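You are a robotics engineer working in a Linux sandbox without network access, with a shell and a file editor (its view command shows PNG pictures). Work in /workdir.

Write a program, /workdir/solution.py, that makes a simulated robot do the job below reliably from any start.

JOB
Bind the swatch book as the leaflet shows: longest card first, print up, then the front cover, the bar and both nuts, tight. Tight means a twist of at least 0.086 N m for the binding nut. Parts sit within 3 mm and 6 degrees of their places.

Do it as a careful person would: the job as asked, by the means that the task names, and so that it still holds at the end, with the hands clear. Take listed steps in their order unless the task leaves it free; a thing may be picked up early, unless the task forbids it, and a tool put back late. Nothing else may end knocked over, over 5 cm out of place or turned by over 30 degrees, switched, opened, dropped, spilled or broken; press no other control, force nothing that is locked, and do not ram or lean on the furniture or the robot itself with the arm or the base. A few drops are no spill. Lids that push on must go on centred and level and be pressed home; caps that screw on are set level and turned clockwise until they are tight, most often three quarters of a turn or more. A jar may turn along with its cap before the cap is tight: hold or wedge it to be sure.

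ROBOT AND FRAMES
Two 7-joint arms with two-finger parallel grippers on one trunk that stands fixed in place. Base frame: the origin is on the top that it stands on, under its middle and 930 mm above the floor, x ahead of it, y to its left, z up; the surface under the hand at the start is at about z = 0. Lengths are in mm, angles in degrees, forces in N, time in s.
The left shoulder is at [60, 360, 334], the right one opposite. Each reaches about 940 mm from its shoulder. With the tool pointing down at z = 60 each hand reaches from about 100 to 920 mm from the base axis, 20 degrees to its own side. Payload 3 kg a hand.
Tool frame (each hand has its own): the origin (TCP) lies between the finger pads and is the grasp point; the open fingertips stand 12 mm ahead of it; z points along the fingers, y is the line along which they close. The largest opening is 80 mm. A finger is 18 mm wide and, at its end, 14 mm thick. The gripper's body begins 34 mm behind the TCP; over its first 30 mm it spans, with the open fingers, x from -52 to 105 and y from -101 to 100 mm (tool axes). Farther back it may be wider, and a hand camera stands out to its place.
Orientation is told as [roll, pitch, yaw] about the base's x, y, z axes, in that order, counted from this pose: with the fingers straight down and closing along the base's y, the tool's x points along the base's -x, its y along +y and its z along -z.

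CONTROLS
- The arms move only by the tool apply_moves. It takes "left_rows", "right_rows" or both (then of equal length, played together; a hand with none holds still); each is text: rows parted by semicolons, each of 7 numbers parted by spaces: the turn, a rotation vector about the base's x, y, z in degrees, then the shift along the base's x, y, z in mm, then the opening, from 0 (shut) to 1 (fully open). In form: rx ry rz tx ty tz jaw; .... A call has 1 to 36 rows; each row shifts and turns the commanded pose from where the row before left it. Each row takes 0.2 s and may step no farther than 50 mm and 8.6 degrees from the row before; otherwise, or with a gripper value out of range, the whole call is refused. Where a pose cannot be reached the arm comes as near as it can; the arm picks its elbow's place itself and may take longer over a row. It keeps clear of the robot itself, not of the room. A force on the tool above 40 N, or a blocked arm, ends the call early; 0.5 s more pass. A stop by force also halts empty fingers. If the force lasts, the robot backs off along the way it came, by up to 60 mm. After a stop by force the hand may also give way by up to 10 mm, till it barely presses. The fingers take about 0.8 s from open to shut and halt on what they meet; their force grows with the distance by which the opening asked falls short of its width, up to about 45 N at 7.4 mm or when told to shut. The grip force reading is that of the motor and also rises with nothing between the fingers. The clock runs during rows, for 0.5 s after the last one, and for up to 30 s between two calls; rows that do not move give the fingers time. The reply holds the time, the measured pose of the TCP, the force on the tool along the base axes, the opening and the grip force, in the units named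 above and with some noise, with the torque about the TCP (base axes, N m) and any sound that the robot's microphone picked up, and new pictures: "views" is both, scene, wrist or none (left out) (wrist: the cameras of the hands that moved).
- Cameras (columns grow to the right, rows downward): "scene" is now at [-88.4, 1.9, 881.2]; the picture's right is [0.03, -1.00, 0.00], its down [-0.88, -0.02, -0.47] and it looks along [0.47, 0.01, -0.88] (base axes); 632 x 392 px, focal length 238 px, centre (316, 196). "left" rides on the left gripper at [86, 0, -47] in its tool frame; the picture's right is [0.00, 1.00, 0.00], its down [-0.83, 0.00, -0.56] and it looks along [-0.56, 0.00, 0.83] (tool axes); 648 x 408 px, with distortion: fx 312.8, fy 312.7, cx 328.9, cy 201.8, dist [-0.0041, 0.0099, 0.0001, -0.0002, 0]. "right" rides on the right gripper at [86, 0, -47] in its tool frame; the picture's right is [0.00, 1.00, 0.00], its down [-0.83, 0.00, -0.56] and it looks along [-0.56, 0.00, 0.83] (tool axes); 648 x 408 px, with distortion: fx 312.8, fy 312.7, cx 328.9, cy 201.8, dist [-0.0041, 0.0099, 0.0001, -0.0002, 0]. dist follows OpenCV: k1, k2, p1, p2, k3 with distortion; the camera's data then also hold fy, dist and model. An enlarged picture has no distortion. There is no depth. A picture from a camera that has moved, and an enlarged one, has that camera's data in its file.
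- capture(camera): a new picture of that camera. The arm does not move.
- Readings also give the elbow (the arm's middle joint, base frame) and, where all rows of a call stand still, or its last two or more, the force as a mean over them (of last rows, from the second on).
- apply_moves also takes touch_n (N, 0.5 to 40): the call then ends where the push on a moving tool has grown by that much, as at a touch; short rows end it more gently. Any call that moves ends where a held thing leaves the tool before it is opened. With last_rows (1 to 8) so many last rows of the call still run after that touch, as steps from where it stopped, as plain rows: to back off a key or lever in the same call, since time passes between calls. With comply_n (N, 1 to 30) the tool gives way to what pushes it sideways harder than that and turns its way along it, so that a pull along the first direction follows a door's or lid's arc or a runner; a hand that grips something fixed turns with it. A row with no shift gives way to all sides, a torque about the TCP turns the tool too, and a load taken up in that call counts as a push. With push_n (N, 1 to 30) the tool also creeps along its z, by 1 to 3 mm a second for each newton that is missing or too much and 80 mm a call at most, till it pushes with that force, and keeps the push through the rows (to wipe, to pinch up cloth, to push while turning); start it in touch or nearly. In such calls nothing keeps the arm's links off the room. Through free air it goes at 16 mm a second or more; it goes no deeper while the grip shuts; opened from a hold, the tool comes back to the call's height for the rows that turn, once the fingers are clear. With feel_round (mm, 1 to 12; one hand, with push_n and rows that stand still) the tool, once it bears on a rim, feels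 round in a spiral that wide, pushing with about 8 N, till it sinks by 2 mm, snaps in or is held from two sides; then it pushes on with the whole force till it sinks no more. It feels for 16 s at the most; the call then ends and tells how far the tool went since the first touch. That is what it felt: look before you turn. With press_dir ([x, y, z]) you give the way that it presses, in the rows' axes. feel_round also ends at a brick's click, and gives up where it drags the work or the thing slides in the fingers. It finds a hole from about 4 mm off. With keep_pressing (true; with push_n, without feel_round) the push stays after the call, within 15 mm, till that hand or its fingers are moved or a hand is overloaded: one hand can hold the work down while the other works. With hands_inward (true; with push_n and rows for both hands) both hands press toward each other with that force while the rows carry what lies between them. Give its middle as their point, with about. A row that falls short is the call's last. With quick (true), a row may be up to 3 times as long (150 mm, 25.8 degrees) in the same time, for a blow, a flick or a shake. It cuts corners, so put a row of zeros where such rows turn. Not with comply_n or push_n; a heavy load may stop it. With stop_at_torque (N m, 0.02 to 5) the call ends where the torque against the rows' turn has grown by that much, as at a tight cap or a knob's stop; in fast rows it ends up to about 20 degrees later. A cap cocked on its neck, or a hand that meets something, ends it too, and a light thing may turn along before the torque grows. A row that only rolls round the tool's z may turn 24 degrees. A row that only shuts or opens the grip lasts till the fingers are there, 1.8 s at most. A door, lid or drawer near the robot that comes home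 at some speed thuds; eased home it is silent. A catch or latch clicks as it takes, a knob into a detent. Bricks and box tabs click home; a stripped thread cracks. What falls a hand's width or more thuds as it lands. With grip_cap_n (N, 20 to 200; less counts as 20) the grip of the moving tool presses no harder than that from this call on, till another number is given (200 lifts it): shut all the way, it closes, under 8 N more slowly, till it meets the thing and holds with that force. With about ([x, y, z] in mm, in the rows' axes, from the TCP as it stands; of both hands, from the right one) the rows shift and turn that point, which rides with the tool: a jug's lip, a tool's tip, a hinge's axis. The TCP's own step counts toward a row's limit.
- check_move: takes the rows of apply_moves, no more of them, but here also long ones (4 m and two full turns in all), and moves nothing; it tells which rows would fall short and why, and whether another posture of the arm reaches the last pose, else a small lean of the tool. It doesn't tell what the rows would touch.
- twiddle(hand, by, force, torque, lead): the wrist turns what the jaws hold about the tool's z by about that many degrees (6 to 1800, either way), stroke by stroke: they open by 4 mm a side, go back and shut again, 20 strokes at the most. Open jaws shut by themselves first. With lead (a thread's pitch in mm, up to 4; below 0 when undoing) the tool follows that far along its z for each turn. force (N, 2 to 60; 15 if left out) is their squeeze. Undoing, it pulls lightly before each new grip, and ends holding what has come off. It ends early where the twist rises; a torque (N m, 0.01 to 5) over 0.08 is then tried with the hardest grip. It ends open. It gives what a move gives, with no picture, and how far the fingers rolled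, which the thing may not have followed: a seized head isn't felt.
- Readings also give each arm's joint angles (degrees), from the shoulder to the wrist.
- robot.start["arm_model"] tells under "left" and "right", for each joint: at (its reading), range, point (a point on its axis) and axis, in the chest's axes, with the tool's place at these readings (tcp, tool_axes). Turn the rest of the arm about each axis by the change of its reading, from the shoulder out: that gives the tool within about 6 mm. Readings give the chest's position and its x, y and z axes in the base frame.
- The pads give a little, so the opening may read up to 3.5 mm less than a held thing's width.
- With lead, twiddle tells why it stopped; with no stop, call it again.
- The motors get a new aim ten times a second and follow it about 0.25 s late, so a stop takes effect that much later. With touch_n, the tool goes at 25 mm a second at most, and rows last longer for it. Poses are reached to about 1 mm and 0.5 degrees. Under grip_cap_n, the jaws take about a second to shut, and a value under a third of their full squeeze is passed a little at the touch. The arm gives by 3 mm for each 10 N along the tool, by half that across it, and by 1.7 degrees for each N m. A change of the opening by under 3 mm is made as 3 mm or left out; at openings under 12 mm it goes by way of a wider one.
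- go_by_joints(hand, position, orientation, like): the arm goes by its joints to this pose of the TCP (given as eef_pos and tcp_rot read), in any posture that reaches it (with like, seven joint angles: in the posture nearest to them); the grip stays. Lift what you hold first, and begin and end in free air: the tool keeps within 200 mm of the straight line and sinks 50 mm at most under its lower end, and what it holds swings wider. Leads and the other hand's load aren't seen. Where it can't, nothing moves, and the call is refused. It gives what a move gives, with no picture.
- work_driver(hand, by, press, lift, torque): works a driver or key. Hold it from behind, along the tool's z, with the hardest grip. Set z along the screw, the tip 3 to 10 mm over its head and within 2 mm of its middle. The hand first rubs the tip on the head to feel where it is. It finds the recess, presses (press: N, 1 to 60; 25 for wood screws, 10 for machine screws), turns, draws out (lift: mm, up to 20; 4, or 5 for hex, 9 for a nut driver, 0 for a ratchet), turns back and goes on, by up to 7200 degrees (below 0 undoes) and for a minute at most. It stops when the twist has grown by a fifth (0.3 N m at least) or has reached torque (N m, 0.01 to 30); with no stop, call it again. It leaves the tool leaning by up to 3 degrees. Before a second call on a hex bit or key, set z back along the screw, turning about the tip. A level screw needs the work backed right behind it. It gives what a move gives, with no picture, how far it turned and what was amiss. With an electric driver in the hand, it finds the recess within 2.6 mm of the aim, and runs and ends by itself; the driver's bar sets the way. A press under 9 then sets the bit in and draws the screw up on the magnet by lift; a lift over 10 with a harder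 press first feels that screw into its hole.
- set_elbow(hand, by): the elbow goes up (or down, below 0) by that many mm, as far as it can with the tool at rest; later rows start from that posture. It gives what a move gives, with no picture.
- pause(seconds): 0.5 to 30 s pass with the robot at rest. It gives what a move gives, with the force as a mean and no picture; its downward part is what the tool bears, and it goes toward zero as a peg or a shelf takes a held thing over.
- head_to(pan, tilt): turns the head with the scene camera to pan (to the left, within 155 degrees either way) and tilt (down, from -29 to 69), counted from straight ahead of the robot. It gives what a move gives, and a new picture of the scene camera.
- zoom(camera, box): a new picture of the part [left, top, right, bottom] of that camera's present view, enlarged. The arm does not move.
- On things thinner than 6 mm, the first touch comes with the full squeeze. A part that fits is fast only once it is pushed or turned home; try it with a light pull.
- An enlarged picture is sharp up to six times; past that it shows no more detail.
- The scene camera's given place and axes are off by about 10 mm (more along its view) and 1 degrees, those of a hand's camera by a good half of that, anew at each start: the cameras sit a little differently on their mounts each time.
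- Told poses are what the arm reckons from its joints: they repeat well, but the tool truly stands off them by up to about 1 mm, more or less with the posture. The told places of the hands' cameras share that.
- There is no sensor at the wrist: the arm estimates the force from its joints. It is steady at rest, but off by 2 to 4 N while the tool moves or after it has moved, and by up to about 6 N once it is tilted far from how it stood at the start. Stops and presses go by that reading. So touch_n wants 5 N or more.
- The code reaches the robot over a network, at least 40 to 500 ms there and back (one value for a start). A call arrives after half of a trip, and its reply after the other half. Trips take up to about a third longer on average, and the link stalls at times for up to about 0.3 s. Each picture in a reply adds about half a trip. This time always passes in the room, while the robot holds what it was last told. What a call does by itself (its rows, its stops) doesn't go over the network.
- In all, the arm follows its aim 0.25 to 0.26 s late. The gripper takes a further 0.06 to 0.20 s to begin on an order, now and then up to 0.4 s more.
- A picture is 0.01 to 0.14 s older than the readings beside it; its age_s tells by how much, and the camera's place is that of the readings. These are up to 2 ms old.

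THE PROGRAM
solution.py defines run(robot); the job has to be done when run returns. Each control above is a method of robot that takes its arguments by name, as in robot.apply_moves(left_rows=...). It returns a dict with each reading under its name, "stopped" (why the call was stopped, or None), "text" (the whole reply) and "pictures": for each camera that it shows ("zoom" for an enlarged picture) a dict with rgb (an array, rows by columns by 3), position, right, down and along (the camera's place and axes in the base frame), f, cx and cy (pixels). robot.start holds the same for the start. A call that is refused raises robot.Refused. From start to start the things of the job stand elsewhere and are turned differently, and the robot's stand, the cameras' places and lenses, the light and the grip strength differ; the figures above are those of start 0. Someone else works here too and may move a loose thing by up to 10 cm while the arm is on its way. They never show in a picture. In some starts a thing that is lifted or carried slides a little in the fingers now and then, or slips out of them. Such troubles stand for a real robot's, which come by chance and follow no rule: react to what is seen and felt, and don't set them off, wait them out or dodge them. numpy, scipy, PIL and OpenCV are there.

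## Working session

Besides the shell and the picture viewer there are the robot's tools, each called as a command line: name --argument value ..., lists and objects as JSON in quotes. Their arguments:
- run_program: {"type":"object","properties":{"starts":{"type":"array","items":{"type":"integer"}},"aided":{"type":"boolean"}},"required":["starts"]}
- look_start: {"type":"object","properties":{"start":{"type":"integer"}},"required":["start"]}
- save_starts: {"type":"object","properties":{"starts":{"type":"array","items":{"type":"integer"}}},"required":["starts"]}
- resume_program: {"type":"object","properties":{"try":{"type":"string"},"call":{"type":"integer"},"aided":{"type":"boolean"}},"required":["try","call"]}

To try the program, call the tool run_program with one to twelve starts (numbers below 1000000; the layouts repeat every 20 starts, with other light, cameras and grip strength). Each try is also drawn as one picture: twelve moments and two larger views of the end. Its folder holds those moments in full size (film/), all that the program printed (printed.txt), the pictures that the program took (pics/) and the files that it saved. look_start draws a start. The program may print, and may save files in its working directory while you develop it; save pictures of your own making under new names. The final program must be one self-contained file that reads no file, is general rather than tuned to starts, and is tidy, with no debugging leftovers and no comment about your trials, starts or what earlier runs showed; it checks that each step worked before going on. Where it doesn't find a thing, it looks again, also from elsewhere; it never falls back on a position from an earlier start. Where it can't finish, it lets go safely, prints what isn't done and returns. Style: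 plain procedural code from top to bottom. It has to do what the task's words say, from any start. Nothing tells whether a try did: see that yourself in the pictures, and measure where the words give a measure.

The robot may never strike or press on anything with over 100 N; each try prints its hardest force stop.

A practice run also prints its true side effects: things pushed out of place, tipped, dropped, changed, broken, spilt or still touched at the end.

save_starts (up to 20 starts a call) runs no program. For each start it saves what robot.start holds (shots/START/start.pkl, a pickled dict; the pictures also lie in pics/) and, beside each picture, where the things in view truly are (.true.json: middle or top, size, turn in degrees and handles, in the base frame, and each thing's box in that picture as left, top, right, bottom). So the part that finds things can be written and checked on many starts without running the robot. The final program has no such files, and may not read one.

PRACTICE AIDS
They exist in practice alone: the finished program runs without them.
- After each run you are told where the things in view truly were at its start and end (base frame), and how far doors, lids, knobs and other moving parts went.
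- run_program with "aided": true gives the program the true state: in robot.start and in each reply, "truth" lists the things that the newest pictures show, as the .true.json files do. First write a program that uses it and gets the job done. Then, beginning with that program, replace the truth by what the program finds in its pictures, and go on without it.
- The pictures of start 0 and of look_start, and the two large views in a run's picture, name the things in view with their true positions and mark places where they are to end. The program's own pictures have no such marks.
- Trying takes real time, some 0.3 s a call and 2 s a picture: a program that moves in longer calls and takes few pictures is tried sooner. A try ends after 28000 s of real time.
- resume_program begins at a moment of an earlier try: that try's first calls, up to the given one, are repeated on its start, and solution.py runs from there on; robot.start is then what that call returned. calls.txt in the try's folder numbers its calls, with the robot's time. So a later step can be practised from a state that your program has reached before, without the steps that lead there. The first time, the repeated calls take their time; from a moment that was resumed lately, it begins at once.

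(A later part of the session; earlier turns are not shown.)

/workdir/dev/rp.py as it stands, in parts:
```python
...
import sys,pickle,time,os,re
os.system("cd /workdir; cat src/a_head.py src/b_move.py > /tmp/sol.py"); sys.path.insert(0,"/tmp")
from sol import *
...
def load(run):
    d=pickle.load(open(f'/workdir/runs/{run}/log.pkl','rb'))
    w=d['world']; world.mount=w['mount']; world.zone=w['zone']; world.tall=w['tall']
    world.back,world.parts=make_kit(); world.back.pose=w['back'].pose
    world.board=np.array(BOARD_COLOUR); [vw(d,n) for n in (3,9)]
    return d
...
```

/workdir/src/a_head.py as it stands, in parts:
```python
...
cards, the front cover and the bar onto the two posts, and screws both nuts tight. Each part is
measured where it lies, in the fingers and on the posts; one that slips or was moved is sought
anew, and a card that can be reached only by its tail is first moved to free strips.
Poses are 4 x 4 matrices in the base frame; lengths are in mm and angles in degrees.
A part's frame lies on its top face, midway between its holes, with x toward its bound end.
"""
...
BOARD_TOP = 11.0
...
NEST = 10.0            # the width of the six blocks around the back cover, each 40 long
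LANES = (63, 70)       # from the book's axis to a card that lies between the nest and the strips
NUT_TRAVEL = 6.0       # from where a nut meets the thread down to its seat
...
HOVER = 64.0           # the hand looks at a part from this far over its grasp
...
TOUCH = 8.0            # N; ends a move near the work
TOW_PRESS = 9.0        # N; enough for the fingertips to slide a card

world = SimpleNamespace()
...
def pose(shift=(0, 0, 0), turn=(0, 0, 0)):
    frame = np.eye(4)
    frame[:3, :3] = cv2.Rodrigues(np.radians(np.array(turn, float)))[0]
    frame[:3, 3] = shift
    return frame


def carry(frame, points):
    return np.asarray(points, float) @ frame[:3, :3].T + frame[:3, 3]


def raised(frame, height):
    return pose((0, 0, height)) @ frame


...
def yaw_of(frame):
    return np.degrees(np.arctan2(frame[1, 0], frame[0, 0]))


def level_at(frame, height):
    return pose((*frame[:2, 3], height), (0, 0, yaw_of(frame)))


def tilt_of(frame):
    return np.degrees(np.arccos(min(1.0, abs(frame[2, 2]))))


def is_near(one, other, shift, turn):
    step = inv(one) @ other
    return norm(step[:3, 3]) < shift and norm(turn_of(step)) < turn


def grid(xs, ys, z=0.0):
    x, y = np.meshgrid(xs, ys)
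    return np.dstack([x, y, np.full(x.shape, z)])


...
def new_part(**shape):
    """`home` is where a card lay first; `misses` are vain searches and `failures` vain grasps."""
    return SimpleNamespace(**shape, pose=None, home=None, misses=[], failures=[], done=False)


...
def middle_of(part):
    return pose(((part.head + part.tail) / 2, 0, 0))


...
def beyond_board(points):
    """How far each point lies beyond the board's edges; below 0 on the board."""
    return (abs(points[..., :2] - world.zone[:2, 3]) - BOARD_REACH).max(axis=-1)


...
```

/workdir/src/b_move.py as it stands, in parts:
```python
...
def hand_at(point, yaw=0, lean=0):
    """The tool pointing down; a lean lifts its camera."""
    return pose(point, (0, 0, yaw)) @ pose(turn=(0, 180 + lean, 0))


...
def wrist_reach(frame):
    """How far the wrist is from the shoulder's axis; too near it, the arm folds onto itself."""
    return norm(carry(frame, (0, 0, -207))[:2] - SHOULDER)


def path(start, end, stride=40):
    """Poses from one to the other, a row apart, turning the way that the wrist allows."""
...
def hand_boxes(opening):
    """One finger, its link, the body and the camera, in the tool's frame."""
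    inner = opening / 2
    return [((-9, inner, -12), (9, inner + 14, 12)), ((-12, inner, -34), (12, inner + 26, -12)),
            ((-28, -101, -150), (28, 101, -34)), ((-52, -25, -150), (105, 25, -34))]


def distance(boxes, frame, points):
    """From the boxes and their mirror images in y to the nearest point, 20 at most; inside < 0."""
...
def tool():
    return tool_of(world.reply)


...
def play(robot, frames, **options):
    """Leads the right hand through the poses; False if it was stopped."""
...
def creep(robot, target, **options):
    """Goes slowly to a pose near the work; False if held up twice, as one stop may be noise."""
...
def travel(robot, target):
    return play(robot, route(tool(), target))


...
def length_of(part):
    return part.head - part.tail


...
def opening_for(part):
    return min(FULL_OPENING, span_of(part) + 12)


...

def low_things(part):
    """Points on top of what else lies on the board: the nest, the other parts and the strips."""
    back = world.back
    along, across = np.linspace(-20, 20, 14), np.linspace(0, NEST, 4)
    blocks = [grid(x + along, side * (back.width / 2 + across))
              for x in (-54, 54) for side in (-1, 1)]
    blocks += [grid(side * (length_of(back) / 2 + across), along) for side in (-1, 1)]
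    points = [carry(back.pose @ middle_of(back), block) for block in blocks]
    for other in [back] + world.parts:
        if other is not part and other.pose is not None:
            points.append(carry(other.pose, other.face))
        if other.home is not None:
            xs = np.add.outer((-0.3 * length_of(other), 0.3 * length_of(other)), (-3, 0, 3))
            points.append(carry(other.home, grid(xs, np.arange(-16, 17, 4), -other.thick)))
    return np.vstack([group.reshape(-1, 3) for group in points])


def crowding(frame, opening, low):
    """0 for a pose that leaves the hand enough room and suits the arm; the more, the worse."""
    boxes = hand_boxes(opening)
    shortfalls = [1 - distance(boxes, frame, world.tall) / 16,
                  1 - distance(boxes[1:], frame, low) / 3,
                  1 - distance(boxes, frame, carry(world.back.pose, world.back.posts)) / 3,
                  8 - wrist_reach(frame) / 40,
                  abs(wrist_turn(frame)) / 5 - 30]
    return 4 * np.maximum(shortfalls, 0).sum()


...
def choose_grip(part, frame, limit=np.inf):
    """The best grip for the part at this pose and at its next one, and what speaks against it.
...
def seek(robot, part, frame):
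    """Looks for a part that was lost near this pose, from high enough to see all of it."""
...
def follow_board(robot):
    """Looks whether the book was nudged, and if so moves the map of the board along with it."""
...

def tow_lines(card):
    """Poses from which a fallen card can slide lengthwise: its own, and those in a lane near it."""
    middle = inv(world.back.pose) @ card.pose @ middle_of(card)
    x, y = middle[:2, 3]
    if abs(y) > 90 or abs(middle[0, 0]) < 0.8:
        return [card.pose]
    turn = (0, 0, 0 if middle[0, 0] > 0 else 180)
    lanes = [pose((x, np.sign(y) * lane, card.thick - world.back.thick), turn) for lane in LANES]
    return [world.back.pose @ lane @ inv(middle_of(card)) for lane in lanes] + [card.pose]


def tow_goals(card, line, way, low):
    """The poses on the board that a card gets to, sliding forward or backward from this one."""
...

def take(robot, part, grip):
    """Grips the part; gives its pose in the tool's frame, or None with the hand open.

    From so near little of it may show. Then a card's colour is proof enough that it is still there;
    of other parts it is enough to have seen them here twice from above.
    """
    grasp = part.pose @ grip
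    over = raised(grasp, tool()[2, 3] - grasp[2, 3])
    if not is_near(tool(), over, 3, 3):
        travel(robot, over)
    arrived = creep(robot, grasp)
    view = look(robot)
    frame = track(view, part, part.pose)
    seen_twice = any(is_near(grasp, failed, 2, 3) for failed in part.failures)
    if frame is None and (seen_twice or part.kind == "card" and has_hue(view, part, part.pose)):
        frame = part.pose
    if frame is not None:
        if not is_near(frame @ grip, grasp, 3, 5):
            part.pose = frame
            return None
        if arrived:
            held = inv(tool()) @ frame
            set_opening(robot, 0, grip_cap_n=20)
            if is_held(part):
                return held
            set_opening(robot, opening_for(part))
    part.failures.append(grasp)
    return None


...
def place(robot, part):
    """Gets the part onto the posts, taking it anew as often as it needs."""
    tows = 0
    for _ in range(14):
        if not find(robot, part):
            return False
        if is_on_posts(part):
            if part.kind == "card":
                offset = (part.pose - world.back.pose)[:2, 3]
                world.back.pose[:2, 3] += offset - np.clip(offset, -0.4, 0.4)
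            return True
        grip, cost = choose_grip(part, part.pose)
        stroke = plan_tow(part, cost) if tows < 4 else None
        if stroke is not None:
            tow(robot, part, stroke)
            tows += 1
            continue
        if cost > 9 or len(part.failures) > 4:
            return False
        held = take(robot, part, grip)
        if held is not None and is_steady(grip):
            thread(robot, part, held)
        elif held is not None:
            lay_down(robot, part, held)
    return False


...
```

```bash
cd /workdir/runs && grep -v '^#' 047_start199/trace.txt | cut -c1-170 | grep -v choose_grip | sed -n 1,90p
```

```text
    calibrate True (3.5s)
    track back cover [324.8   5.2  15.2] [  0.    0.1 180. ] T[325.0, 5.0, 34.0] -90.0 0 (0.0s)
    track back cover [324.8   5.2  15.2] [-0. -0. -0.] T[325.0, 5.0, 34.0] -90.0 0 (0.0s)
    track red card [ 435.  -106.5   21.9] [-0.  -0.1 -0. ] T[435.0, -107.0, 21.0] -90.0 0 (0.1s)
    track red card [ 435.  -106.7   21.7] [-0.  -0.1 -0. ] T[435.0, -107.0, 21.0] -90.0 0 (0.0s)
DROP red card still at 28
DROPPED T[330.0, -23.0, 16.0] -91.0 3 book [371.8   5.2]
    measure_held None (0.0s)
    track back cover [325.4   5.7  14.6] [-0.  -0.   0.3] T[325.0, 5.0, 34.0] -90.0 0 (0.1s)
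    follow_board [371.8   5.2  15. ] [ 0.  0. -0.] (0.1s)
    hunt red card [331.3 -23.1  15.2] [ 0.   0.  -0.9] T[330.0, -23.0, 16.0] -91.0 3 (1.0s)
    lay_down LAID red card [331.3 -23.1  15.2] [ 0.   0.  -0.9] (1.2s)
    track red card [332.2 -23.2  16.4] [ 0.1  0.1 -0.8] T[330.0, -23.0, 16.0] -91.0 3 (0.1s)
    track red card None T[330.0, -23.0, 16.0] -91.0 2 (0.0s)
    measure_held None (2.0s)
    track back cover [325.    4.8  14.9] [ 0. -0. -0.] T[325.0, 5.0, 34.0] -90.0 0 (0.0s)
    follow_board [371.8   5.2  15. ] [ 0.  0. -0.] (0.1s)
    hunt red card [ 432.1 -107.2   21.7] [-0.   0.  -0.9] T[432.0, -108.0, 21.0] -91.0 0 (1.1s)
    lay_down LAID red card [ 432.1 -107.2   21.7] [-0.   0.  -0.9] (3.3s)
    track red card [ 432.2 -107.1   21.8] [ 0.  -0.1 -0.8] T[432.0, -108.0, 21.0] -91.0 0 (0.1s)
    track red card [ 432.4 -107.3   21.9] [-0.  -0.1 -0.8] T[432.0, -108.0, 21.0] -91.0 0 (0.1s)
    measure_held [10.1 -0.1  3.7] [-0.3  0.3 -0.5] (0.1s)
    measure_held [10.  -0.   3.8] [-0.3  0.2 -0.5] (0.0s)
    measure_held [9.5 0.1 2.4] [-1.9 -7.9 -0.3] (2.1s)
    measure_held [ 3.4 -0.3  2.7] [-0.1 -8.  -0.5] (2.2s)
    measure_held [9.5 0.1 2.4] [-1.9 -7.8 -0.3] (2.3s)
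    measure_held [9.5 0.1 2.4] [-1.9 -7.8 -0.3] (0.1s)
    measure_held [9.5 0.1 2.4] [-1.9 -7.8 -0.3] (0.1s)
    measure_held None (2.7s)
    track red card [330.6   6.1  17.3] [ 0.  -0.2 -0.2] T[331.0, 6.0, 17.0] -90.0 0 (0.1s)
    place =========== red card True book [372.2   5.6  15. ] [ 0.  0. -0.] (15.0s)
    track blue card [309.7 195.1  22. ] [ 0.  -0.1 -0.1] T[310.0, 195.0, 21.0] -90.0 0 (0.1s)
    track blue card [309.9 195.   21.8] [ 0.1 -0.1 -0.1] T[310.0, 195.0, 21.0] -90.0 0 (0.1s)
DROP blue card moving at 115
DROPPED T[331.0, 82.0, 20.0] -90.0 18 book [372.2   5.6]
    measure_held None (0.0s)
    track red card [331.1   6.2  17.3] [ 0.  -0.3 -0.2] T[331.0, 6.0, 17.0] -90.0 0 (0.0s)
    follow_board [372.2   5.6  15. ] [ 0.  0. -0.] (0.1s)
    hunt blue card [330.7  81.7  21.7] [20.   0.1  0.1] T[331.0, 82.0, 20.0] -90.0 18 (1.3s)
    lay_down LAID blue card [330.7  81.7  21.7] [20.   0.1  0.1] (1.4s)
    track blue card [330.2  82.   22.1] [19.9  0.1  0. ] T[331.0, 82.0, 20.0] -90.0 18 (0.1s)
    track red card [331.    6.1  17.2] [ 0.  -0.3 -0.2] T[331.0, 6.0, 17.0] -90.0 0 (0.0s)
    follow_board [372.2   5.6  15. ] [ 0.  0. -0.] (0.1s)
    hunt blue card [283.2  67.6  14.3] [ 0.  -0.  -0.8] T[282.0, 68.0, 16.0] -91.0 9 (1.3s)
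    tow TOWED blue card [283.2  67.6  14.3] [ 0.  -0.  -0.8] (1.5s)
    track blue card [282.1  67.5  17.2] [ 9.  -0.1 -0.8] T[282.0, 68.0, 16.0] -91.0 9 (0.1s)
    track blue card None T[280.0, 64.0, 24.0] -90.0 30 (0.1s)
    track blue card [280.3  66.5  17.4] [ 9.  -0.  -0.7] T[281.0, 66.0, 16.0] -91.0 9 (0.1s)
    track blue card None T[280.0, 64.0, 24.0] -90.0 28 (0.1s)
    track blue card [281.7  65.9  17.5] [ 9.  -0.1 -0.8] T[281.0, 66.0, 17.0] -91.0 10 (0.1s)
    track blue card None T[280.0, 65.0, 23.0] -90.0 25 (0.1s)
    track blue card [280.2  66.3  17.8] [ 9.  -0.1 -0.5] T[281.0, 66.0, 17.0] -91.0 10 (0.1s)
    track blue card None T[281.0, 65.0, 21.0] -90.0 21 (0.1s)
    track blue card [281.1  66.3  17.8] [ 9.1 -0.1 -0.5] T[281.0, 66.0, 17.0] -90.0 10 (0.1s)
    track red card [330.9   6.1  17.1] [ 0.  -0.3 -0.2] T[331.0, 6.0, 17.0] -90.0 0 (0.0s)
    follow_board [372.2   5.6  15. ] [ 0.  0. -0.] (0.1s)
    hunt blue card [250.5  68.3  20. ] [14.4 -0.  -0.9] T[251.0, 68.0, 18.0] -91.0 14 (1.1s)
    tow TOWED blue card [250.5  68.3  20. ] [14.4 -0.  -0.9] (1.3s)
    track blue card [250.5  68.   19.8] [14.4  0.  -0.9] T[251.0, 68.0, 18.0] -91.0 14 (0.0s)
    track blue card None T[251.0, 68.0, 18.0] -91.0 14 (0.0s)
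    measure_held None (2.0s)
    track red card [330.8   6.   17.2] [ 0.  -0.3 -0.1] T[331.0, 6.0, 17.0] -90.0 0 (0.0s)
    follow_board [372.2   5.6  15. ] [ 0.  0. -0.] (0.1s)
    hunt blue card [309.9 195.3  22.2] [-0.  -0.   0.3] T[310.0, 195.0, 21.0] -90.0 0 (1.1s)
    lay_down LAID blue card [309.9 195.3  22.2] [-0.  -0.   0.3] (3.3s)
    track blue card [309.9 195.5  22. ] [-0.  -0.1  0.2] T[310.0, 195.0, 21.0] -90.0 0 (0.0s)
    track blue card [310.3 195.4  21.9] [ 0.  -0.1  0.3] T[310.0, 195.0, 21.0] -90.0 0 (0.0s)
    measure_held [10.  -0.   3.5] [ 0.1 -0.   0. ] (0.0s)
    measure_held [9.7 0.  3.6] [ 0.  -0.2  0. ] (0.1s)
    measure_held [10.  -0.1  3.7] [ 0.  -0.2 -0. ] (0.1s)
    track blue card [335.7   4.9  20.4] [-0.  -0.1  0.2] T[336.0, 5.0, 20.0] -90.0 0 (0.0s)
    place =========== blue card True book [372.3   5.4  15. ] [ 0.  0. -0.] (12.0s)
```

View /workdir/runs/047_start199/film.png

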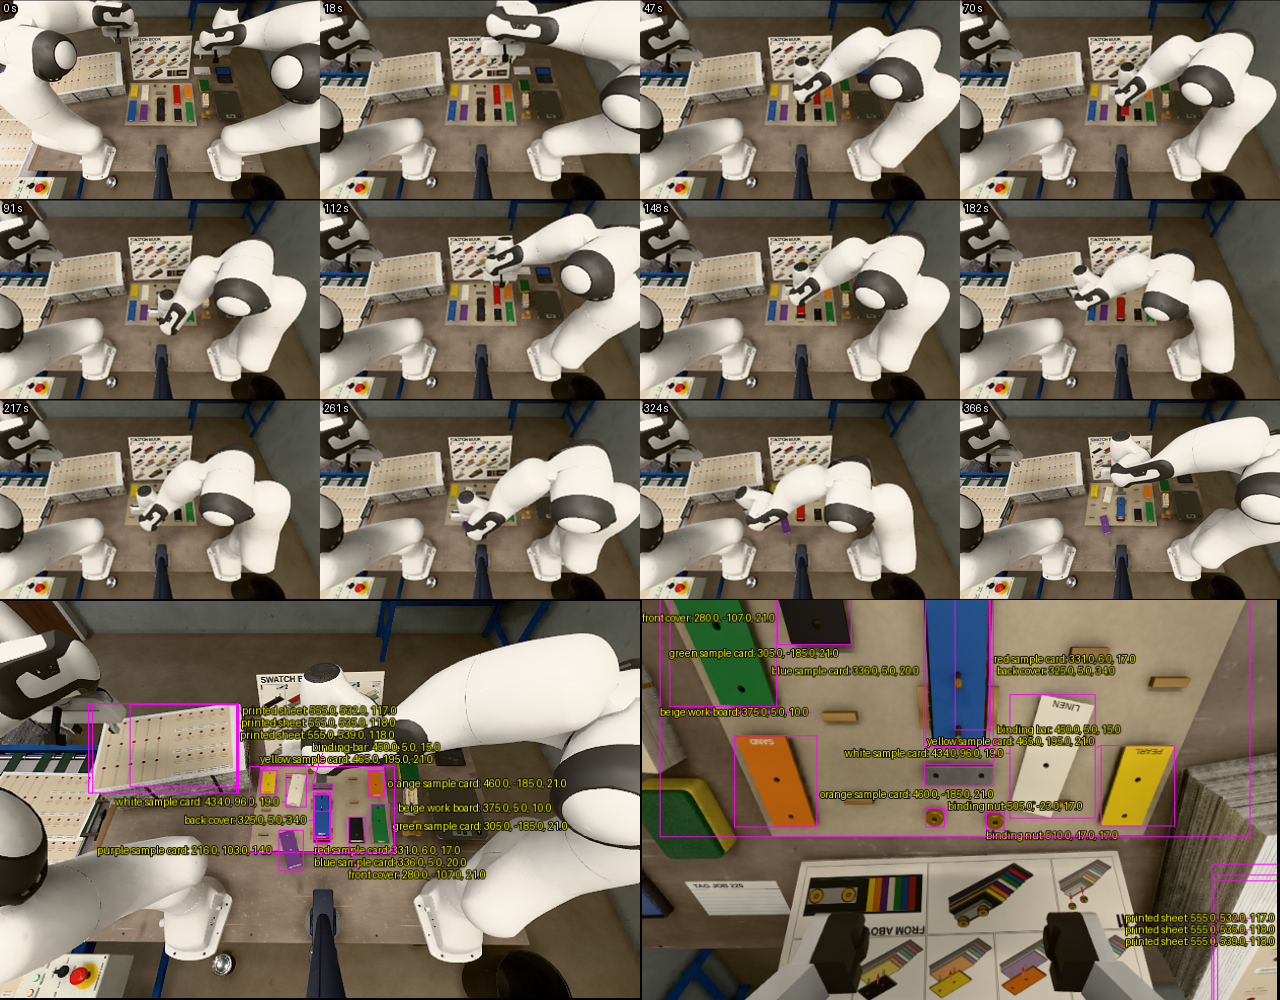

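```bash
cd /workdir && export OMP_NUM_THREADS=1 && cat > dev/t_195.py <<'E'
import sys; sys.path.insert(0,'/workdir/dev')
from rp import *
d=load('047_start195'); w=d['world']
for p,q in zip(world.parts,w['parts']):
    p.pose,p.home,p.done=q.pose,q.home,q.done
    print(p.name,q.done,None if q.pose is None else (inv(world.back.pose)@q.pose@middle_of(p))[:3,3])
white=world.parts[3]; white.pose=white.home@inv(middle_of(white)); white.done=False
g=world.parts[2]; g.failures=[]
print(world.back.pose[:3,3], world.zone[:3,3], choose_grip(g,g.pose)[1])
low=low_things(g)
for line in tow_lines(g):
    for way,spot in (1,g.head-18),(-1,g.tail+18):
        for goal in tow_goals(g,line,way,low):
            stops=[g.pose@pose((spot,0,0)),line@pose((spot+20*way,0,0)),goal@pose((spot,0,0))]
            strokes=[[hand_at(s[:3,3]+(0,0,12),yaw_of(line)+t) for s in stops] for t in (0,90,180,270)]
            ag=[[round(crowding(f,0,low)-min(0,distance(hand_boxes(0),f,low)),1) for f in s] for s in strokes]
            gr,c=choose_grip(g,goal)
            print(way,(inv(world.back.pose)@goal@middle_of(g))[:2,3],min(ag,key=sum),round(c,1),gr[:3,3],round(wrist_reach(goal@gr)))
t=world.tall; print(len(t)); 
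m=(t[:,1]<-150)&(t[:,1]>-400)&(t[:,0]>100)&(t[:,0]<700); print(t[m].min(0) if m.any() else None,t[m].max(0) if m.any() else None)
E
python3 dev/t_195.py
```

```text
red card True [-41.79   0.2    2.44]
blue card True [-36.6   -0.52   5.51]
green card False [-26.14 -63.22  -0.63]
white card True [-26.68  -0.19   8.77]
purple card False [-77.65 112.47   7.  ]
orange card False [  87.16 -189.49    7.  ]
yellow card False [ 92.26 190.32   7.  ]
front cover False [ -92.51 -111.37    7.  ]
bar False [ 74.17 -11.55   4.  ]
outer nut False [114.23  32.86   8.  ]
inner nut False [129.39 -28.61   8.  ]
[372.68 -95.56  15.  ] [373.56 -97.31  11.  ] 11.491055768650185
-1 [-56.14 -63.  ] [np.float64(1.0), np.float64(2.6), np.float64(3.3)] 12.7 [-37.   0.  10.] 322
-1 [-76.14 -63.  ] [np.float64(1.0), np.float64(2.6), np.float64(4.7)] 12.7 [-19.   0.  10.] 321
-1 [-96.14 -63.  ] [np.float64(1.0), np.float64(2.6), np.float64(6.0)] 4.7 [-91.   0.  10.] 305
-1 [-116.14  -63.  ] [np.float64(1.0), np.float64(2.6), np.float64(7.2)] 4.7 [-70.   0.  10.] 305
20496
[ 270. -395.   12.] [ 680. -155.  168.]
```

View /workdir/runs/047_start195/film.png

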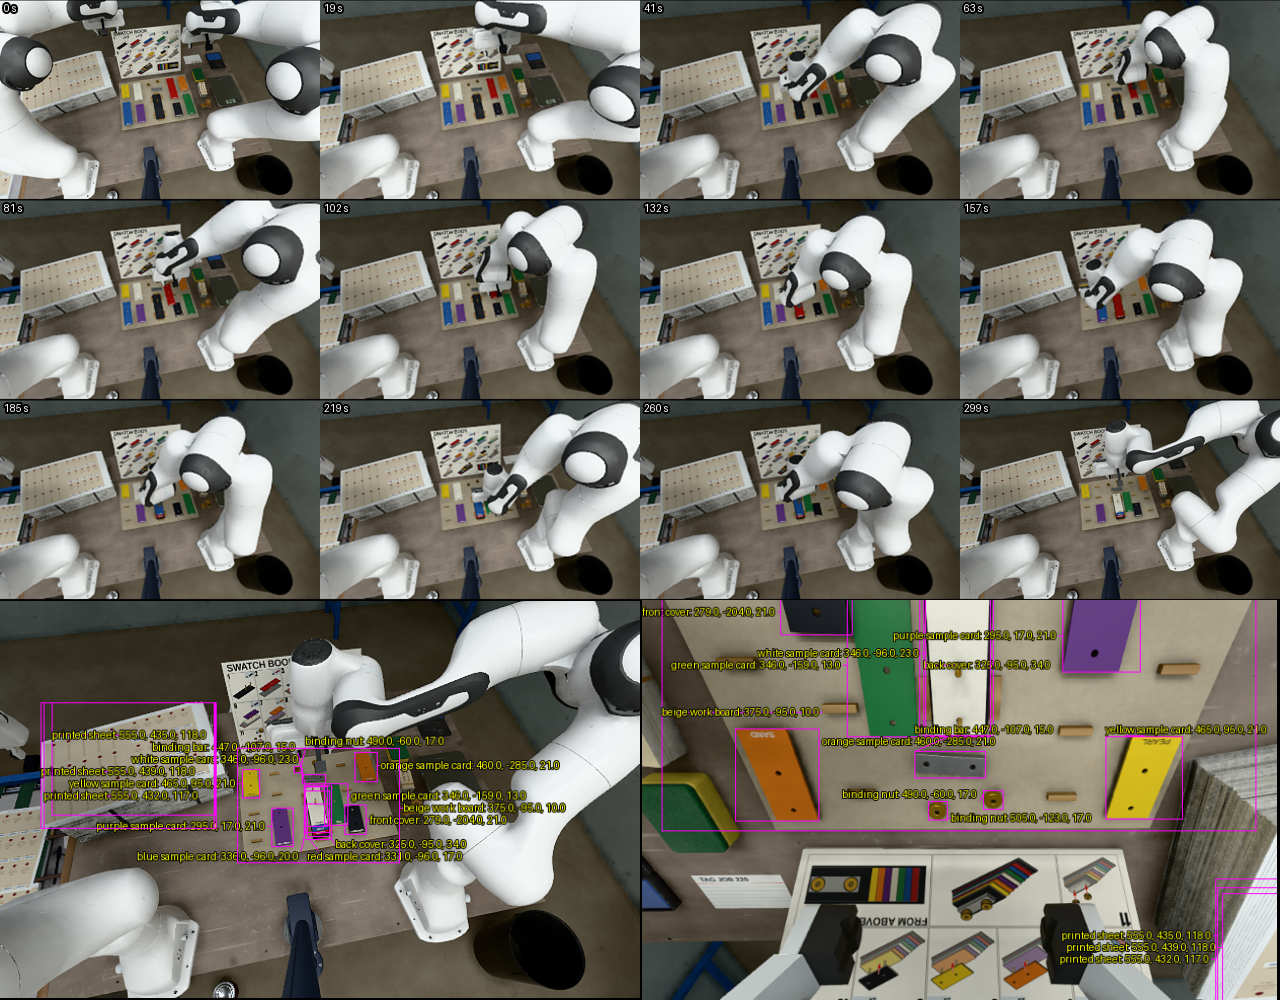

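```bash
cd /workdir && export OMP_NUM_THREADS=1 && cp src/b_move.py /tmp/b_move_047.py && cp src/a_head.py /tmp/a_head_047.py && python3 - <<'E'
import re
a=open('src/a_head.py').read(); b=open('src/b_move.py').read()
def rep(s,old,new):
    assert s.count(old)==1,(s.count(old),old); return s.replace(old,new)
def between(s,start,end,new):
    i=s.index(start); j=s.index(end,i); return s[:i]+new+s[j:]
a=rep(a,'''measured where it lies, in the fingers and on the posts; one that slips or was moved is sought
anew, and a card that can be reached only by its tail is first moved to free strips.
''','''measured where it lies, in the fingers and on the posts; one that slips or was moved is sought
anew. A fallen card that leaves the fingers no room is towed into the open with the fingertips,
and one that can be reached only by its tail is first moved to free strips.
''')
a=rep(a,'LANES = (63, 70)       #','LANES = (62, 70)       #')
a=rep(a,'TOW_PRESS = 9.0 ','TOW_PRESS = 6.0 ')
a=rep(a,'''    """`home` is where a card lay first; `misses` are vain searches and `failures` vain grasps."""
    return SimpleNamespace(**shape, pose=None, home=None, misses=[], failures=[], done=False)
''','''    """`home` is where a card lay first; the lists hold vain searches, vain grasps and tows."""
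    return SimpleNamespace(**shape, pose=None, home=None, done=False,
                           misses=[], failures=[], tows=[])
''')
b=between(b,'def low_things(part):','def crowding(','''def fixtures():
    """Points on top of what is fixed to the board: the nest, the back cover and the strips."""
    back = world.back
    along, across = np.linspace(-20, 20, 14), np.linspace(0, NEST, 4)
    blocks = [grid(x + along, side * (back.width / 2 + across))
              for x in (-54, 54) for side in (-1, 1)]
    blocks += [grid(side * (length_of(back) / 2 + across), along) for side in (-1, 1)]
    points = [carry(back.pose @ middle_of(back), block) for block in blocks]
    points.append(carry(back.pose, back.face))
    for card in world.parts:
        if card.home is not None:
            xs = np.add.outer((-0.3 * length_of(card), 0.3 * length_of(card)), (-3, 0, 3))
            points.append(carry(card.home, grid(xs, np.arange(-16, 17, 4), -card.thick)))
    return np.vstack([group.reshape(-1, 3) for group in points])


def low_things(part):
    """Points on top of all that is on the board but this part."""
    others = [other for other in world.parts if other is not part and other.pose is not None]
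    return np.vstack([fixtures()] + [carry(other.pose, other.face) for other in others])


''')
b=between(b,'def tow_lines(card):','def take(','''def in_lane(card, lane):
    """The pose of a card that is moved sideways till it lies flat, so far from the book's axis."""
    middle = inv(world.back.pose) @ card.pose @ middle_of(card)
    flat = pose((middle[0, 3], np.sign(middle[1, 3]) * lane, card.thick - world.back.thick),
                (0, 0, 0 if middle[0, 0] > 0 else 180))
    return world.back.pose @ flat @ inv(middle_of(card))


def runs_into(card, frame, points):
    body = ((card.tail, 0, 2 - card.thick), (card.head, card.width / 2, 7))
    return distance([body], frame, points) < -1


def slides(card, start, way):
    """The poses on the board that a card gets to, sliding forward or backward from this one."""
    fixed = fixtures()
    for shift in range(0, 201, 10):
        goal = pose(way * shift * level_at(start, 0)[:3, 0]) @ start
        if beyond_board((goal @ middle_of(card))[:3, 3]) > -30 or runs_into(card, goal, fixed):
            return
        if shift >= 30 and shift % 20 == 10:
            yield goal


def ways_to_tow(card):
    """Pairs of the poses that a spot on the card passes, and the pose that this is to lead to.

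    A card is towed by its leading end. Near a lane it is drawn into that first, and by its middle
    if it leans on something, which would else be dragged along.
    """
    middle = inv(world.back.pose) @ card.pose @ middle_of(card)
    aside, centre = abs(middle[1, 3]), np.mean(LANES)
    near_lane = aside < 90 and abs(middle[0, 0]) > 0.8
    if near_lane and tilt_of(card.pose) > 3 and not card.tows:
        flat = in_lane(card, max(LANES) if aside < centre else min(LANES))
        sideways = [card.pose @ middle_of(card), flat @ middle_of(card)]
    else:
        sideways = None
    for way, x in (1, card.head - 18), (-1, card.tail + 18):
        spot = pose((x, 0, 0))
        for lane in LANES if near_lane else ():
            for goal in slides(card, in_lane(card, lane), way):
                yield sideways or [card.pose @ spot, in_lane(card, centre) @ spot, goal @ spot], goal
        for goal in () if sideways else slides(card, card.pose, way):
            yield [card.pose @ spot, goal @ spot], goal


def plan_tow(part, cost):
    """Poses of the tool that tow a fallen card toward a grip that costs less, or None."""
    on_strips = is_near(part.pose, level_at(part.pose, BOARD_TOP + part.rest), 2, 3)
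    if part.kind != "card" or tilt_of(part.pose) > 35 or cost < (7 if on_strips else 2.5):
        return None
    low, best = low_things(part), None
    for spots, goal in ways_to_tow(part):
        strokes = [[hand_at(spot[:3, 3] + (0, 0, 12), yaw_of(goal) + turn) for spot in spots]
                   for turn in (0, 90, 180, 270)]
        against = [sum(crowding(frame, 0, low) - min(0, distance(hand_boxes(0), frame, low))
                       for frame in stroke) for stroke in strokes]
        stroke = strokes[np.argmin(against)]
        effort = min(against) + norm((goal - part.pose)[:3, 3]) / 200
        effort += 2.5 * runs_into(part, goal, low)
        effort += 2.5 * sum(is_near(stroke[0], earlier, 12, 181) for earlier in part.tows)
        if effort + 0.7 < cost:
            grip, there = choose_grip(part, goal, cost - effort)
            if grip is not None:
                cost, best = effort + there, stroke
    return best


def tow(robot, part, stroke):
    """Makes the stroke with shut fingers pressed on the card, and looks where it has got to."""
    part.tows.append(stroke[0])
    world.opening = 0
    travel(robot, raised(stroke[0], HOVER))
    creep(robot, raised(stroke[0], 2 + 14 * np.tan(np.radians(tilt_of(part.pose)))))
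    level = [raised(frame, tool()[2, 3] - frame[2, 3]) for frame in stroke]
    frames = [frame for leg in zip(level, level[1:]) for frame in path(*leg, stride=5)]
    play(robot, level[:1] * 5 + frames, push_n=TOW_PRESS)
    moved = pose((tool() - stroke[0])[:3, 3])
    creep(robot, raised(tool(), HOVER))
    world.opening = opening_for(part)
    follow_board(robot)
    seek(robot, part, moved @ part.pose)


''')
b=rep(b,'''    tows = 0
    for _ in range(14):''','''    for _ in range(16):''')
b=rep(b,'''        stroke = plan_tow(part, cost) if tows < 4 else None
        if stroke is not None:
            tow(robot, part, stroke)
            tows += 1
            continue
''','''        stroke = plan_tow(part, cost) if len(part.tows) < 6 else None
        if stroke is not None:
            tow(robot, part, stroke)
            continue
''')
open('src/a_head.py','w').write(a); open('src/b_move.py','w').write(b)
E
awk 'length>100{print FILENAME": "FNR}' src/a_head.py src/b_move.py
cat > dev/t_195.py <<'E'
import sys; sys.path.insert(0,'/workdir/dev')
from rp import *
for run,k,undo in (('047_start195',2,[3]),('047_start193',2,[]),('047_start196',3,[4])):
    d=load(run); w=d['world']
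    for p,q in zip(world.parts,w['parts']): p.pose,p.home,p.done=q.pose,q.home,q.done
    for u in undo: p=world.parts[u]; p.pose=p.home@inv(middle_of(p)); p.done=False
    g=world.parts[k]; c=choose_grip(g,g.pose)[1]
    for n in range(3):
        t=time.process_time(); s=plan_tow(g,c)
        print(run,(inv(world.back.pose)@g.pose@middle_of(g))[:3,3],round(yaw_of(g.pose)),round(c,1),None if s is None else [carry(inv(world.back.pose),f[:3,3]).round(0).tolist() for f in s],round(time.process_time()-t,1))
        if s: g.tows.append(s[0])
E
python3 dev/t_195.py; python3 dev/t_fall.py 044_start180 1 8 2>&1 | tail -50
```

```text
src/b_move.py: 422
047_start195 [-26.14 -63.22  -0.63] -2 11.5 [[26.0, -65.0, 11.0], [96.0, -68.0, 11.0]] 1.0
047_start195 [-26.14 -63.22  -0.63] -2 11.5 [[26.0, -65.0, 11.0], [96.0, -68.0, 11.0]] 1.0
047_start195 [-26.14 -63.22  -0.63] -2 11.5 [[26.0, -65.0, 11.0], [96.0, -68.0, 11.0]] 1.2
047_start193 [-81.46 -64.39  -1.07] 2 12.3 [[-30.0, -62.0, 11.0], [-29.0, -66.0, 11.0], [61.0, -70.0, 11.0]] 1.4
047_start193 [-81.46 -64.39  -1.07] 2 12.3 [[-30.0, -62.0, 11.0], [-29.0, -66.0, 11.0], [61.0, -70.0, 11.0]] 1.3
047_start193 [-81.46 -64.39  -1.07] 2 12.3 [[-30.0, -62.0, 11.0], [-29.0, -66.0, 11.0], [61.0, -70.0, 11.0]] 1.3
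047_start196 [-18.98  65.07  -1.64] 7 9.6 [[-66.0, 60.0, 10.0], [-66.0, 66.0, 11.0], [-156.0, 70.0, 11.0]] 1.5
047_start196 [-18.98  65.07  -1.64] 7 9.6 [[28.0, 71.0, 10.0], [28.0, 66.0, 11.0], [98.0, 70.0, 11.0]] 1.1
047_start196 [-18.98  65.07  -1.64] 7 9.6 [[-66.0, 60.0, 10.0], [-66.0, 66.0, 11.0], [-156.0, 70.0, 11.0]] 1.5
red card     0.27 [ 33. -80.   4.] [-11.   0.   0.] cost 5.2 tow [[33.0, -80.0], [33.0, -62.0]] 0.5s
red card     0.49 [ 10. -59.   1.] [ 5.  0. -1.] cost 3.8 tow [[10.0, -59.0], [10.0, -70.0]] 0.5s
red card     0.68 [ -5. -45.   4.] [11.  0. -8.] cost 3.7 tow [[-5.0, -45.0], [-5.0, -70.0]] 0.7s
blue card    0.57 [-46.  80.   8.] [17. -1.  3.] cost 4.4 tow [[-46.0, 80.0], [-46.0, 62.0]] 1.3s
blue card    0.68 [-48.  63.  -1.] [ 0.  0. -0.] cost 11.5 tow [[-105.0, 63.0], [-155.0, 63.0]] 1.9s
blue card    0.76 [-47.  45.   3.] [-9.  0.  0.] cost 12.0 tow [[-47.0, 45.0], [-47.0, 70.0]] 1.3s
green card   0.62 [-43. -69.   5.] [-15.   0.  -3.] cost 10.6 tow [[-43.0, -69.0], [-43.0, -62.0]] 1.3s
green card   0.64 [-45. -66.   5.] [-13.   0.   2.] cost 11.5 tow [[-45.0, -66.0], [-45.0, -70.0]] 1.2s
green card   0.81 [-36. -36.   6.] [16.  0. -1.] cost 14.9 tow [[-36.0, -36.0], [-36.0, -70.0]] 1.2s
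white card   0.46 [32. 61.  1.] [-5.  0. -0.] cost 2.9 tow [[32.0, 61.0], [32.0, 70.0]] 0.5s
white card   0.83 [-18.  30.  10.] [-18.   3.  10.] cost 13.9 tow [[-18.0, 30.0], [-18.0, 70.0]] 1.5s
purple card  0.50 [-51.  56.   1.] [-5.  0.  2.] cost 14.7 tow [[-51.0, 56.0], [-51.0, 70.0]] 1.1s
purple card  0.60 [-43.  43.   9.] [-20.   1.   3.] cost 16.7 tow [[-43.0, 43.0], [-43.0, 70.0]] 1.3s
purple card  0.72 [-39.  29.  13.] [-27.  -2.  -4.] cost 36.5 tow [[-39.0, 29.0], [-39.0, 70.0]] 1.6s
purple card  0.84 [-32.  29.  23.] [-24. -13.  -5.] cost 29.6 tow [[-32.0, 29.0], [-32.0, 70.0]] 1.3s
orange card  0.09 [  77. -173.    7.] [-18.  -0.  -0.] cost 3.2 tow [[40.0, -173.0], [10.0, -173.0]] 0.3s
orange card  0.65 [ 28. -64.   1.] [ 5.  0. -5.] cost 2.8 tow [[28.0, -64.0], [28.0, -70.0]] 0.8s
orange card  0.87 [ -7. -31.  15.] [28.  3. -6.] cost 23.8 tow [[-7.0, -31.0], [-7.0, -70.0]] 1.1s
orange card  0.97 [-11. -32.  14.] [28. -3.  5.] cost 22.9 tow [[-11.0, -32.0], [-11.0, -70.0]] 1.1s
yellow card  0.05 [ 93. 187.   7.] [ 0.  0. -4.] cost 5.3 iffy  0.2s
yellow card  0.18 [ 74. 152.   3.] [10.  0. -0.] cost 7.5 tow [[42.0, 152.0], [12.0, 152.0]] 0.3s
yellow card  0.27 [ 61. 145.   3.] [-11.   0.  -4.] cost 5.2 iffy  0.2s
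yellow card  0.57 [32. 79.  4.] [11.  0. -1.] cost 3.0 tow [[32.0, 79.0], [32.0, 62.0]] 0.7s
yellow card  0.67 [19. 61.  3.] [-10.   0.  -1.] cost 3.3 tow [[19.0, 61.0], [19.0, 70.0]] 0.7s
yellow card  0.85 [ 3. 42. 12.] [-28.  -1.  -1.] cost 47.8 tow [[3.0, 42.0], [3.0, 70.0]] 1.3s
yellow card  0.95 [-4. 42. 12.] [-28.  -0.  -1.] cost 52.1 tow [[-4.0, 42.0], [-4.0, 70.0]] 1.3s
front cover  0.27 [-71. -84.   4.] [-13.   0.   0.] cost 3.1 tow [[-71.0, -84.0], [-71.0, -62.0]] 1.1s
front cover  0.44 [-55. -62.   1.] [ 4.  0. -7.] cost 20.5 tow [[-55.0, -62.0], [-55.0, -70.0]] 1.2s
front cover  0.56 [-39. -53.  10.] [25.  0. -6.] cost 37.9 tow [[-39.0, -53.0], [-39.0, -70.0]] 1.7s
front cover  0.74 [-26. -47.  12.] [28. -1.  1.] cost 49.3 tow [[-26.0, -47.0], [-26.0, -70.0]] 1.5s
front cover  0.87 [-19. -46.  12.] [29. -0.  1.] cost 54.1 tow [[-19.0, -46.0], [-19.0, -70.0]] 1.5s
{'grip': 33, 'tow': 29, 'iffy': 2, 'none': 0}
```

```bash
cd /workdir && export OMP_NUM_THREADS=1 && python3 - <<'E'
b=open('src/b_move.py').read()
def between(s,start,end,new):
    i=s.index(start); j=s.index(end,i); return s[:i]+new+s[j:]
b=between(b,'def ways_to_tow(card):','def plan_tow(','''def ways_to_tow(card):
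    """Pairs of the poses that a spot on the card passes, and the pose that this is to lead to.

    A card is towed by its leading end. Near a lane it is drawn into that first; if it leans on
    something, then downhill by its middle and no farther, so as not to drag that thing along.
    """
    middle = inv(world.back.pose) @ card.pose @ middle_of(card)
    near_lane = abs(middle[1, 3]) < 90 and abs(middle[0, 0]) > 0.8
    downhill = None
    if near_lane and tilt_of(card.pose) > 3 and not card.tows:
        lane = max(LANES) if middle[1, 2] * middle[1, 3] > 0 else min(LANES)
        downhill = [frame @ middle_of(card) for frame in (card.pose, in_lane(card, lane))]
    for way, x in (1, card.head - 18), (-1, card.tail + 18):
        spot = pose((x, 0, 0))
        for lane in LANES if near_lane else ():
            for goal in slides(card, in_lane(card, lane), way):
                stops = card.pose, in_lane(card, np.mean(LANES)), goal
                yield downhill or [frame @ spot for frame in stops], goal
        for goal in () if downhill else slides(card, card.pose, way):
            yield [card.pose @ spot, goal @ spot], goal


''')
open('src/b_move.py','w').write(b)
E
awk 'length>100{print FILENAME": "FNR}' src/a_head.py src/b_move.py
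for r in 044_start187 044_start191; do python3 dev/t_fall.py $r 2 6 2>&1 > /tmp/f_$r.txt & done; wait; cat /tmp/f_*.txt; ./build.sh dev/drops2.py
```

```text
red card     0.52 [  9. -53.   1.] [ 6.  0. -2.] cost 5.0 tow [[9.0, -53.0], [9.0, -70.0]] 0.5s
blue card    0.68 [-47.  57.   1.] [-5. -0. -2.] cost 10.7 tow [[-47.0, 57.0], [-47.0, 70.0]] 1.2s
blue card    0.85 [-38.  28.   5.] [-11.   1.   5.] cost 5.4 tow [[-38.0, 28.0], [-38.0, 70.0]] 1.2s
green card   0.58 [-47. -78.   7.] [-18.   0.  -4.] cost 13.7 tow [[-47.0, -78.0], [-47.0, -62.0]] 0.9s
green card   0.82 [-43. -43.   5.] [12. -1.  5.] cost 11.2 tow [[-43.0, -43.0], [-43.0, -70.0]] 0.6s
white card   0.66 [ 9. 42.  7.] [-18.   0.  -3.] cost 9.3 tow [[9.0, 42.0], [9.0, 70.0]] 1.1s
white card   0.70 [ 8. 32.  9.] [-22.   0.   1.] cost 18.8 tow [[8.0, 32.0], [8.0, 70.0]] 1.3s
white card   0.95 [-24.  28.  10.] [-25.   0.   0.] cost 34.7 tow [[-24.0, 28.0], [-24.0, 70.0]] 1.1s
purple card  0.41 [-49.  64.   1.] [-4.  0.  4.] cost 15.3 tow [[-49.0, 64.0], [-49.0, 70.0]] 0.9s
purple card  0.55 [-50.  52.   8.] [-15.  -2.  -8.] cost 13.1 tow [[-50.0, 52.0], [-50.0, 70.0]] 0.9s
purple card  0.77 [-32.  29.  23.] [-26. -12.  -4.] cost 34.2 tow [[-32.0, 29.0], [-32.0, 70.0]] 1.2s
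purple card  0.88 [-24.  31.  12.] [-28.   0.   0.] cost 41.2 tow [[-24.0, 31.0], [-24.0, 70.0]] 1.2s
orange card  0.80 [  5. -41.  11.] [24.  1. -3.] cost 20.3 tow [[5.0, -41.0], [5.0, -70.0]] 0.8s
orange card  0.92 [ -8. -35.  12.] [29. -1.  1.] cost 26.9 tow [[-8.0, -35.0], [-8.0, -70.0]] 0.8s
yellow card  0.02 [ 87. 188.   7.] [ 0.  0. -4.] cost 2.9 iffy  0.2s
yellow card  0.77 [11. 40. 13.] [-28.   2.   3.] cost 31.7 tow [[11.0, 40.0], [11.0, 70.0]] 1.2s
yellow card  0.89 [-3. 39. 13.] [-28.   2.   4.] cost 48.1 tow [[-3.0, 39.0], [-3.0, 70.0]] 1.2s
front cover  0.28 [-68. -84.   4.] [-13.   0.   5.] cost 2.8 tow [[-68.0, -84.0], [-68.0, -62.0]] 0.9s
front cover  0.49 [-47. -60.   1.] [ 5.  0. -4.] cost 23.4 tow [[-47.0, -60.0], [-47.0, -70.0]] 0.8s
front cover  0.53 [-47. -54.   2.] [ 5. -1.  6.] cost 21.0 tow [[-47.0, -54.0], [-47.0, -70.0]] 0.8s
front cover  0.75 [-25. -46.  13.] [28. -1.  2.] cost 50.3 tow [[-25.0, -46.0], [-25.0, -70.0]] 1.1s
front cover  0.95 [-15. -44.  13.] [29. -2.  3.] cost 53.7 tow [[-15.0, -44.0], [-15.0, -70.0]] 1.2s
{'grip': 26, 'tow': 21, 'iffy': 1, 'none': 0}
red card     0.52 [  9. -53.   3.] [10.  0. -2.] cost 3.5 tow [[9.0, -53.0], [9.0, -70.0]] 0.6s
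blue card    0.68 [-47.  57.   1.] [-5. -0. -2.] cost 10.7 tow [[-47.0, 57.0], [-47.0, 70.0]] 1.1s
blue card    0.85 [-38.  28.   5.] [-11.   1.   5.] cost 5.4 tow [[-38.0, 28.0], [-38.0, 70.0]] 1.1s
green card   0.58 [-47. -78.   7.] [-18.   0.  -4.] cost 15.3 tow [[-47.0, -78.0], [-47.0, -62.0]] 1.3s
green card   0.82 [-43. -43.   5.] [12. -1.  5.] cost 11.2 tow [[-43.0, -43.0], [-43.0, -70.0]] 1.1s
white card   0.42 [32. 64.  5.] [12.  1. -4.] cost 7.0 tow [[32.0, 64.0], [32.0, 62.0]] 0.8s
white card   0.66 [ 9. 42.  7.] [-18.   0.  -3.] cost 7.6 tow [[9.0, 42.0], [9.0, 70.0]] 1.1s
white card   0.70 [ 8. 32.  9.] [-22.   0.   1.] cost 18.8 tow [[8.0, 32.0], [8.0, 70.0]] 1.3s
white card   0.95 [-24.  28.  10.] [-25.   0.   0.] cost 34.6 tow [[-24.0, 28.0], [-24.0, 70.0]] 0.9s
purple card  0.41 [-49.  64.   1.] [-4.  0.  4.] cost 15.2 tow [[-49.0, 64.0], [-49.0, 70.0]] 1.0s
purple card  0.55 [-50.  52.   8.] [-15.  -2.  -8.] cost 13.1 tow [[-50.0, 52.0], [-50.0, 70.0]] 1.0s
purple card  0.77 [-32.  29.  23.] [-26. -12.  -4.] cost 34.1 tow [[-32.0, 29.0], [-32.0, 70.0]] 1.5s
purple card  0.88 [-24.  31.  12.] [-28.   0.   0.] cost 41.0 tow [[-24.0, 31.0], [-24.0, 70.0]] 1.4s
orange card  0.63 [ 20. -63.  -1.] [ 0.  0. -0.] cost 3.4 tow [[57.0, -63.0], [147.0, -64.0]] 1.5s
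orange card  0.80 [  5. -41.  11.] [24.  1. -3.] cost 16.3 tow [[5.0, -41.0], [5.0, -70.0]] 1.4s
orange card  0.92 [ -8. -35.  12.] [29. -1.  1.] cost 27.0 tow [[-8.0, -35.0], [-8.0, -70.0]] 1.1s
yellow card  0.02 [ 87. 187.   7.] [ 0.  0. -4.] cost 2.8 iffy  0.2s
yellow card  0.54 [36. 82.  4.] [12.  0. -3.] cost 4.1 tow [[36.0, 82.0], [36.0, 62.0]] 0.8s
yellow card  0.77 [11. 40. 13.] [-28.   2.   3.] cost 32.5 tow [[11.0, 40.0], [11.0, 70.0]] 1.2s
yellow card  0.89 [-3. 39. 13.] [-28.   2.   4.] cost 48.2 tow [[-3.0, 39.0], [-3.0, 70.0]] 1.3s
front cover  0.28 [-68. -84.   4.] [-13.   0.   5.] cost 5.5 tow [[-68.0, -84.0], [-68.0, -62.0]] 1.3s
front cover  0.49 [-48. -60.   1.] [ 5.  0. -4.] cost 31.6 tow [[-48.0, -60.0], [-48.0, -70.0]] 1.6s
front cover  0.53 [-47. -54.   2.] [ 5. -1.  6.] cost 28.6 tow [[-47.0, -54.0], [-47.0, -70.0]] 1.5s
front cover  0.75 [-25. -46.  13.] [28. -1.  2.] cost 54.1 tow [[-25.0, -46.0], [-25.0, -70.0]] 1.7s
front cover  0.95 [-15. -44.  13.] [29. -2.  3.] cost 54.4 tow [[-15.0, -44.0], [-15.0, -70.0]] 1.6s
{'grip': 23, 'tow': 24, 'iffy': 1, 'none': 0}
1363 solution.py
```

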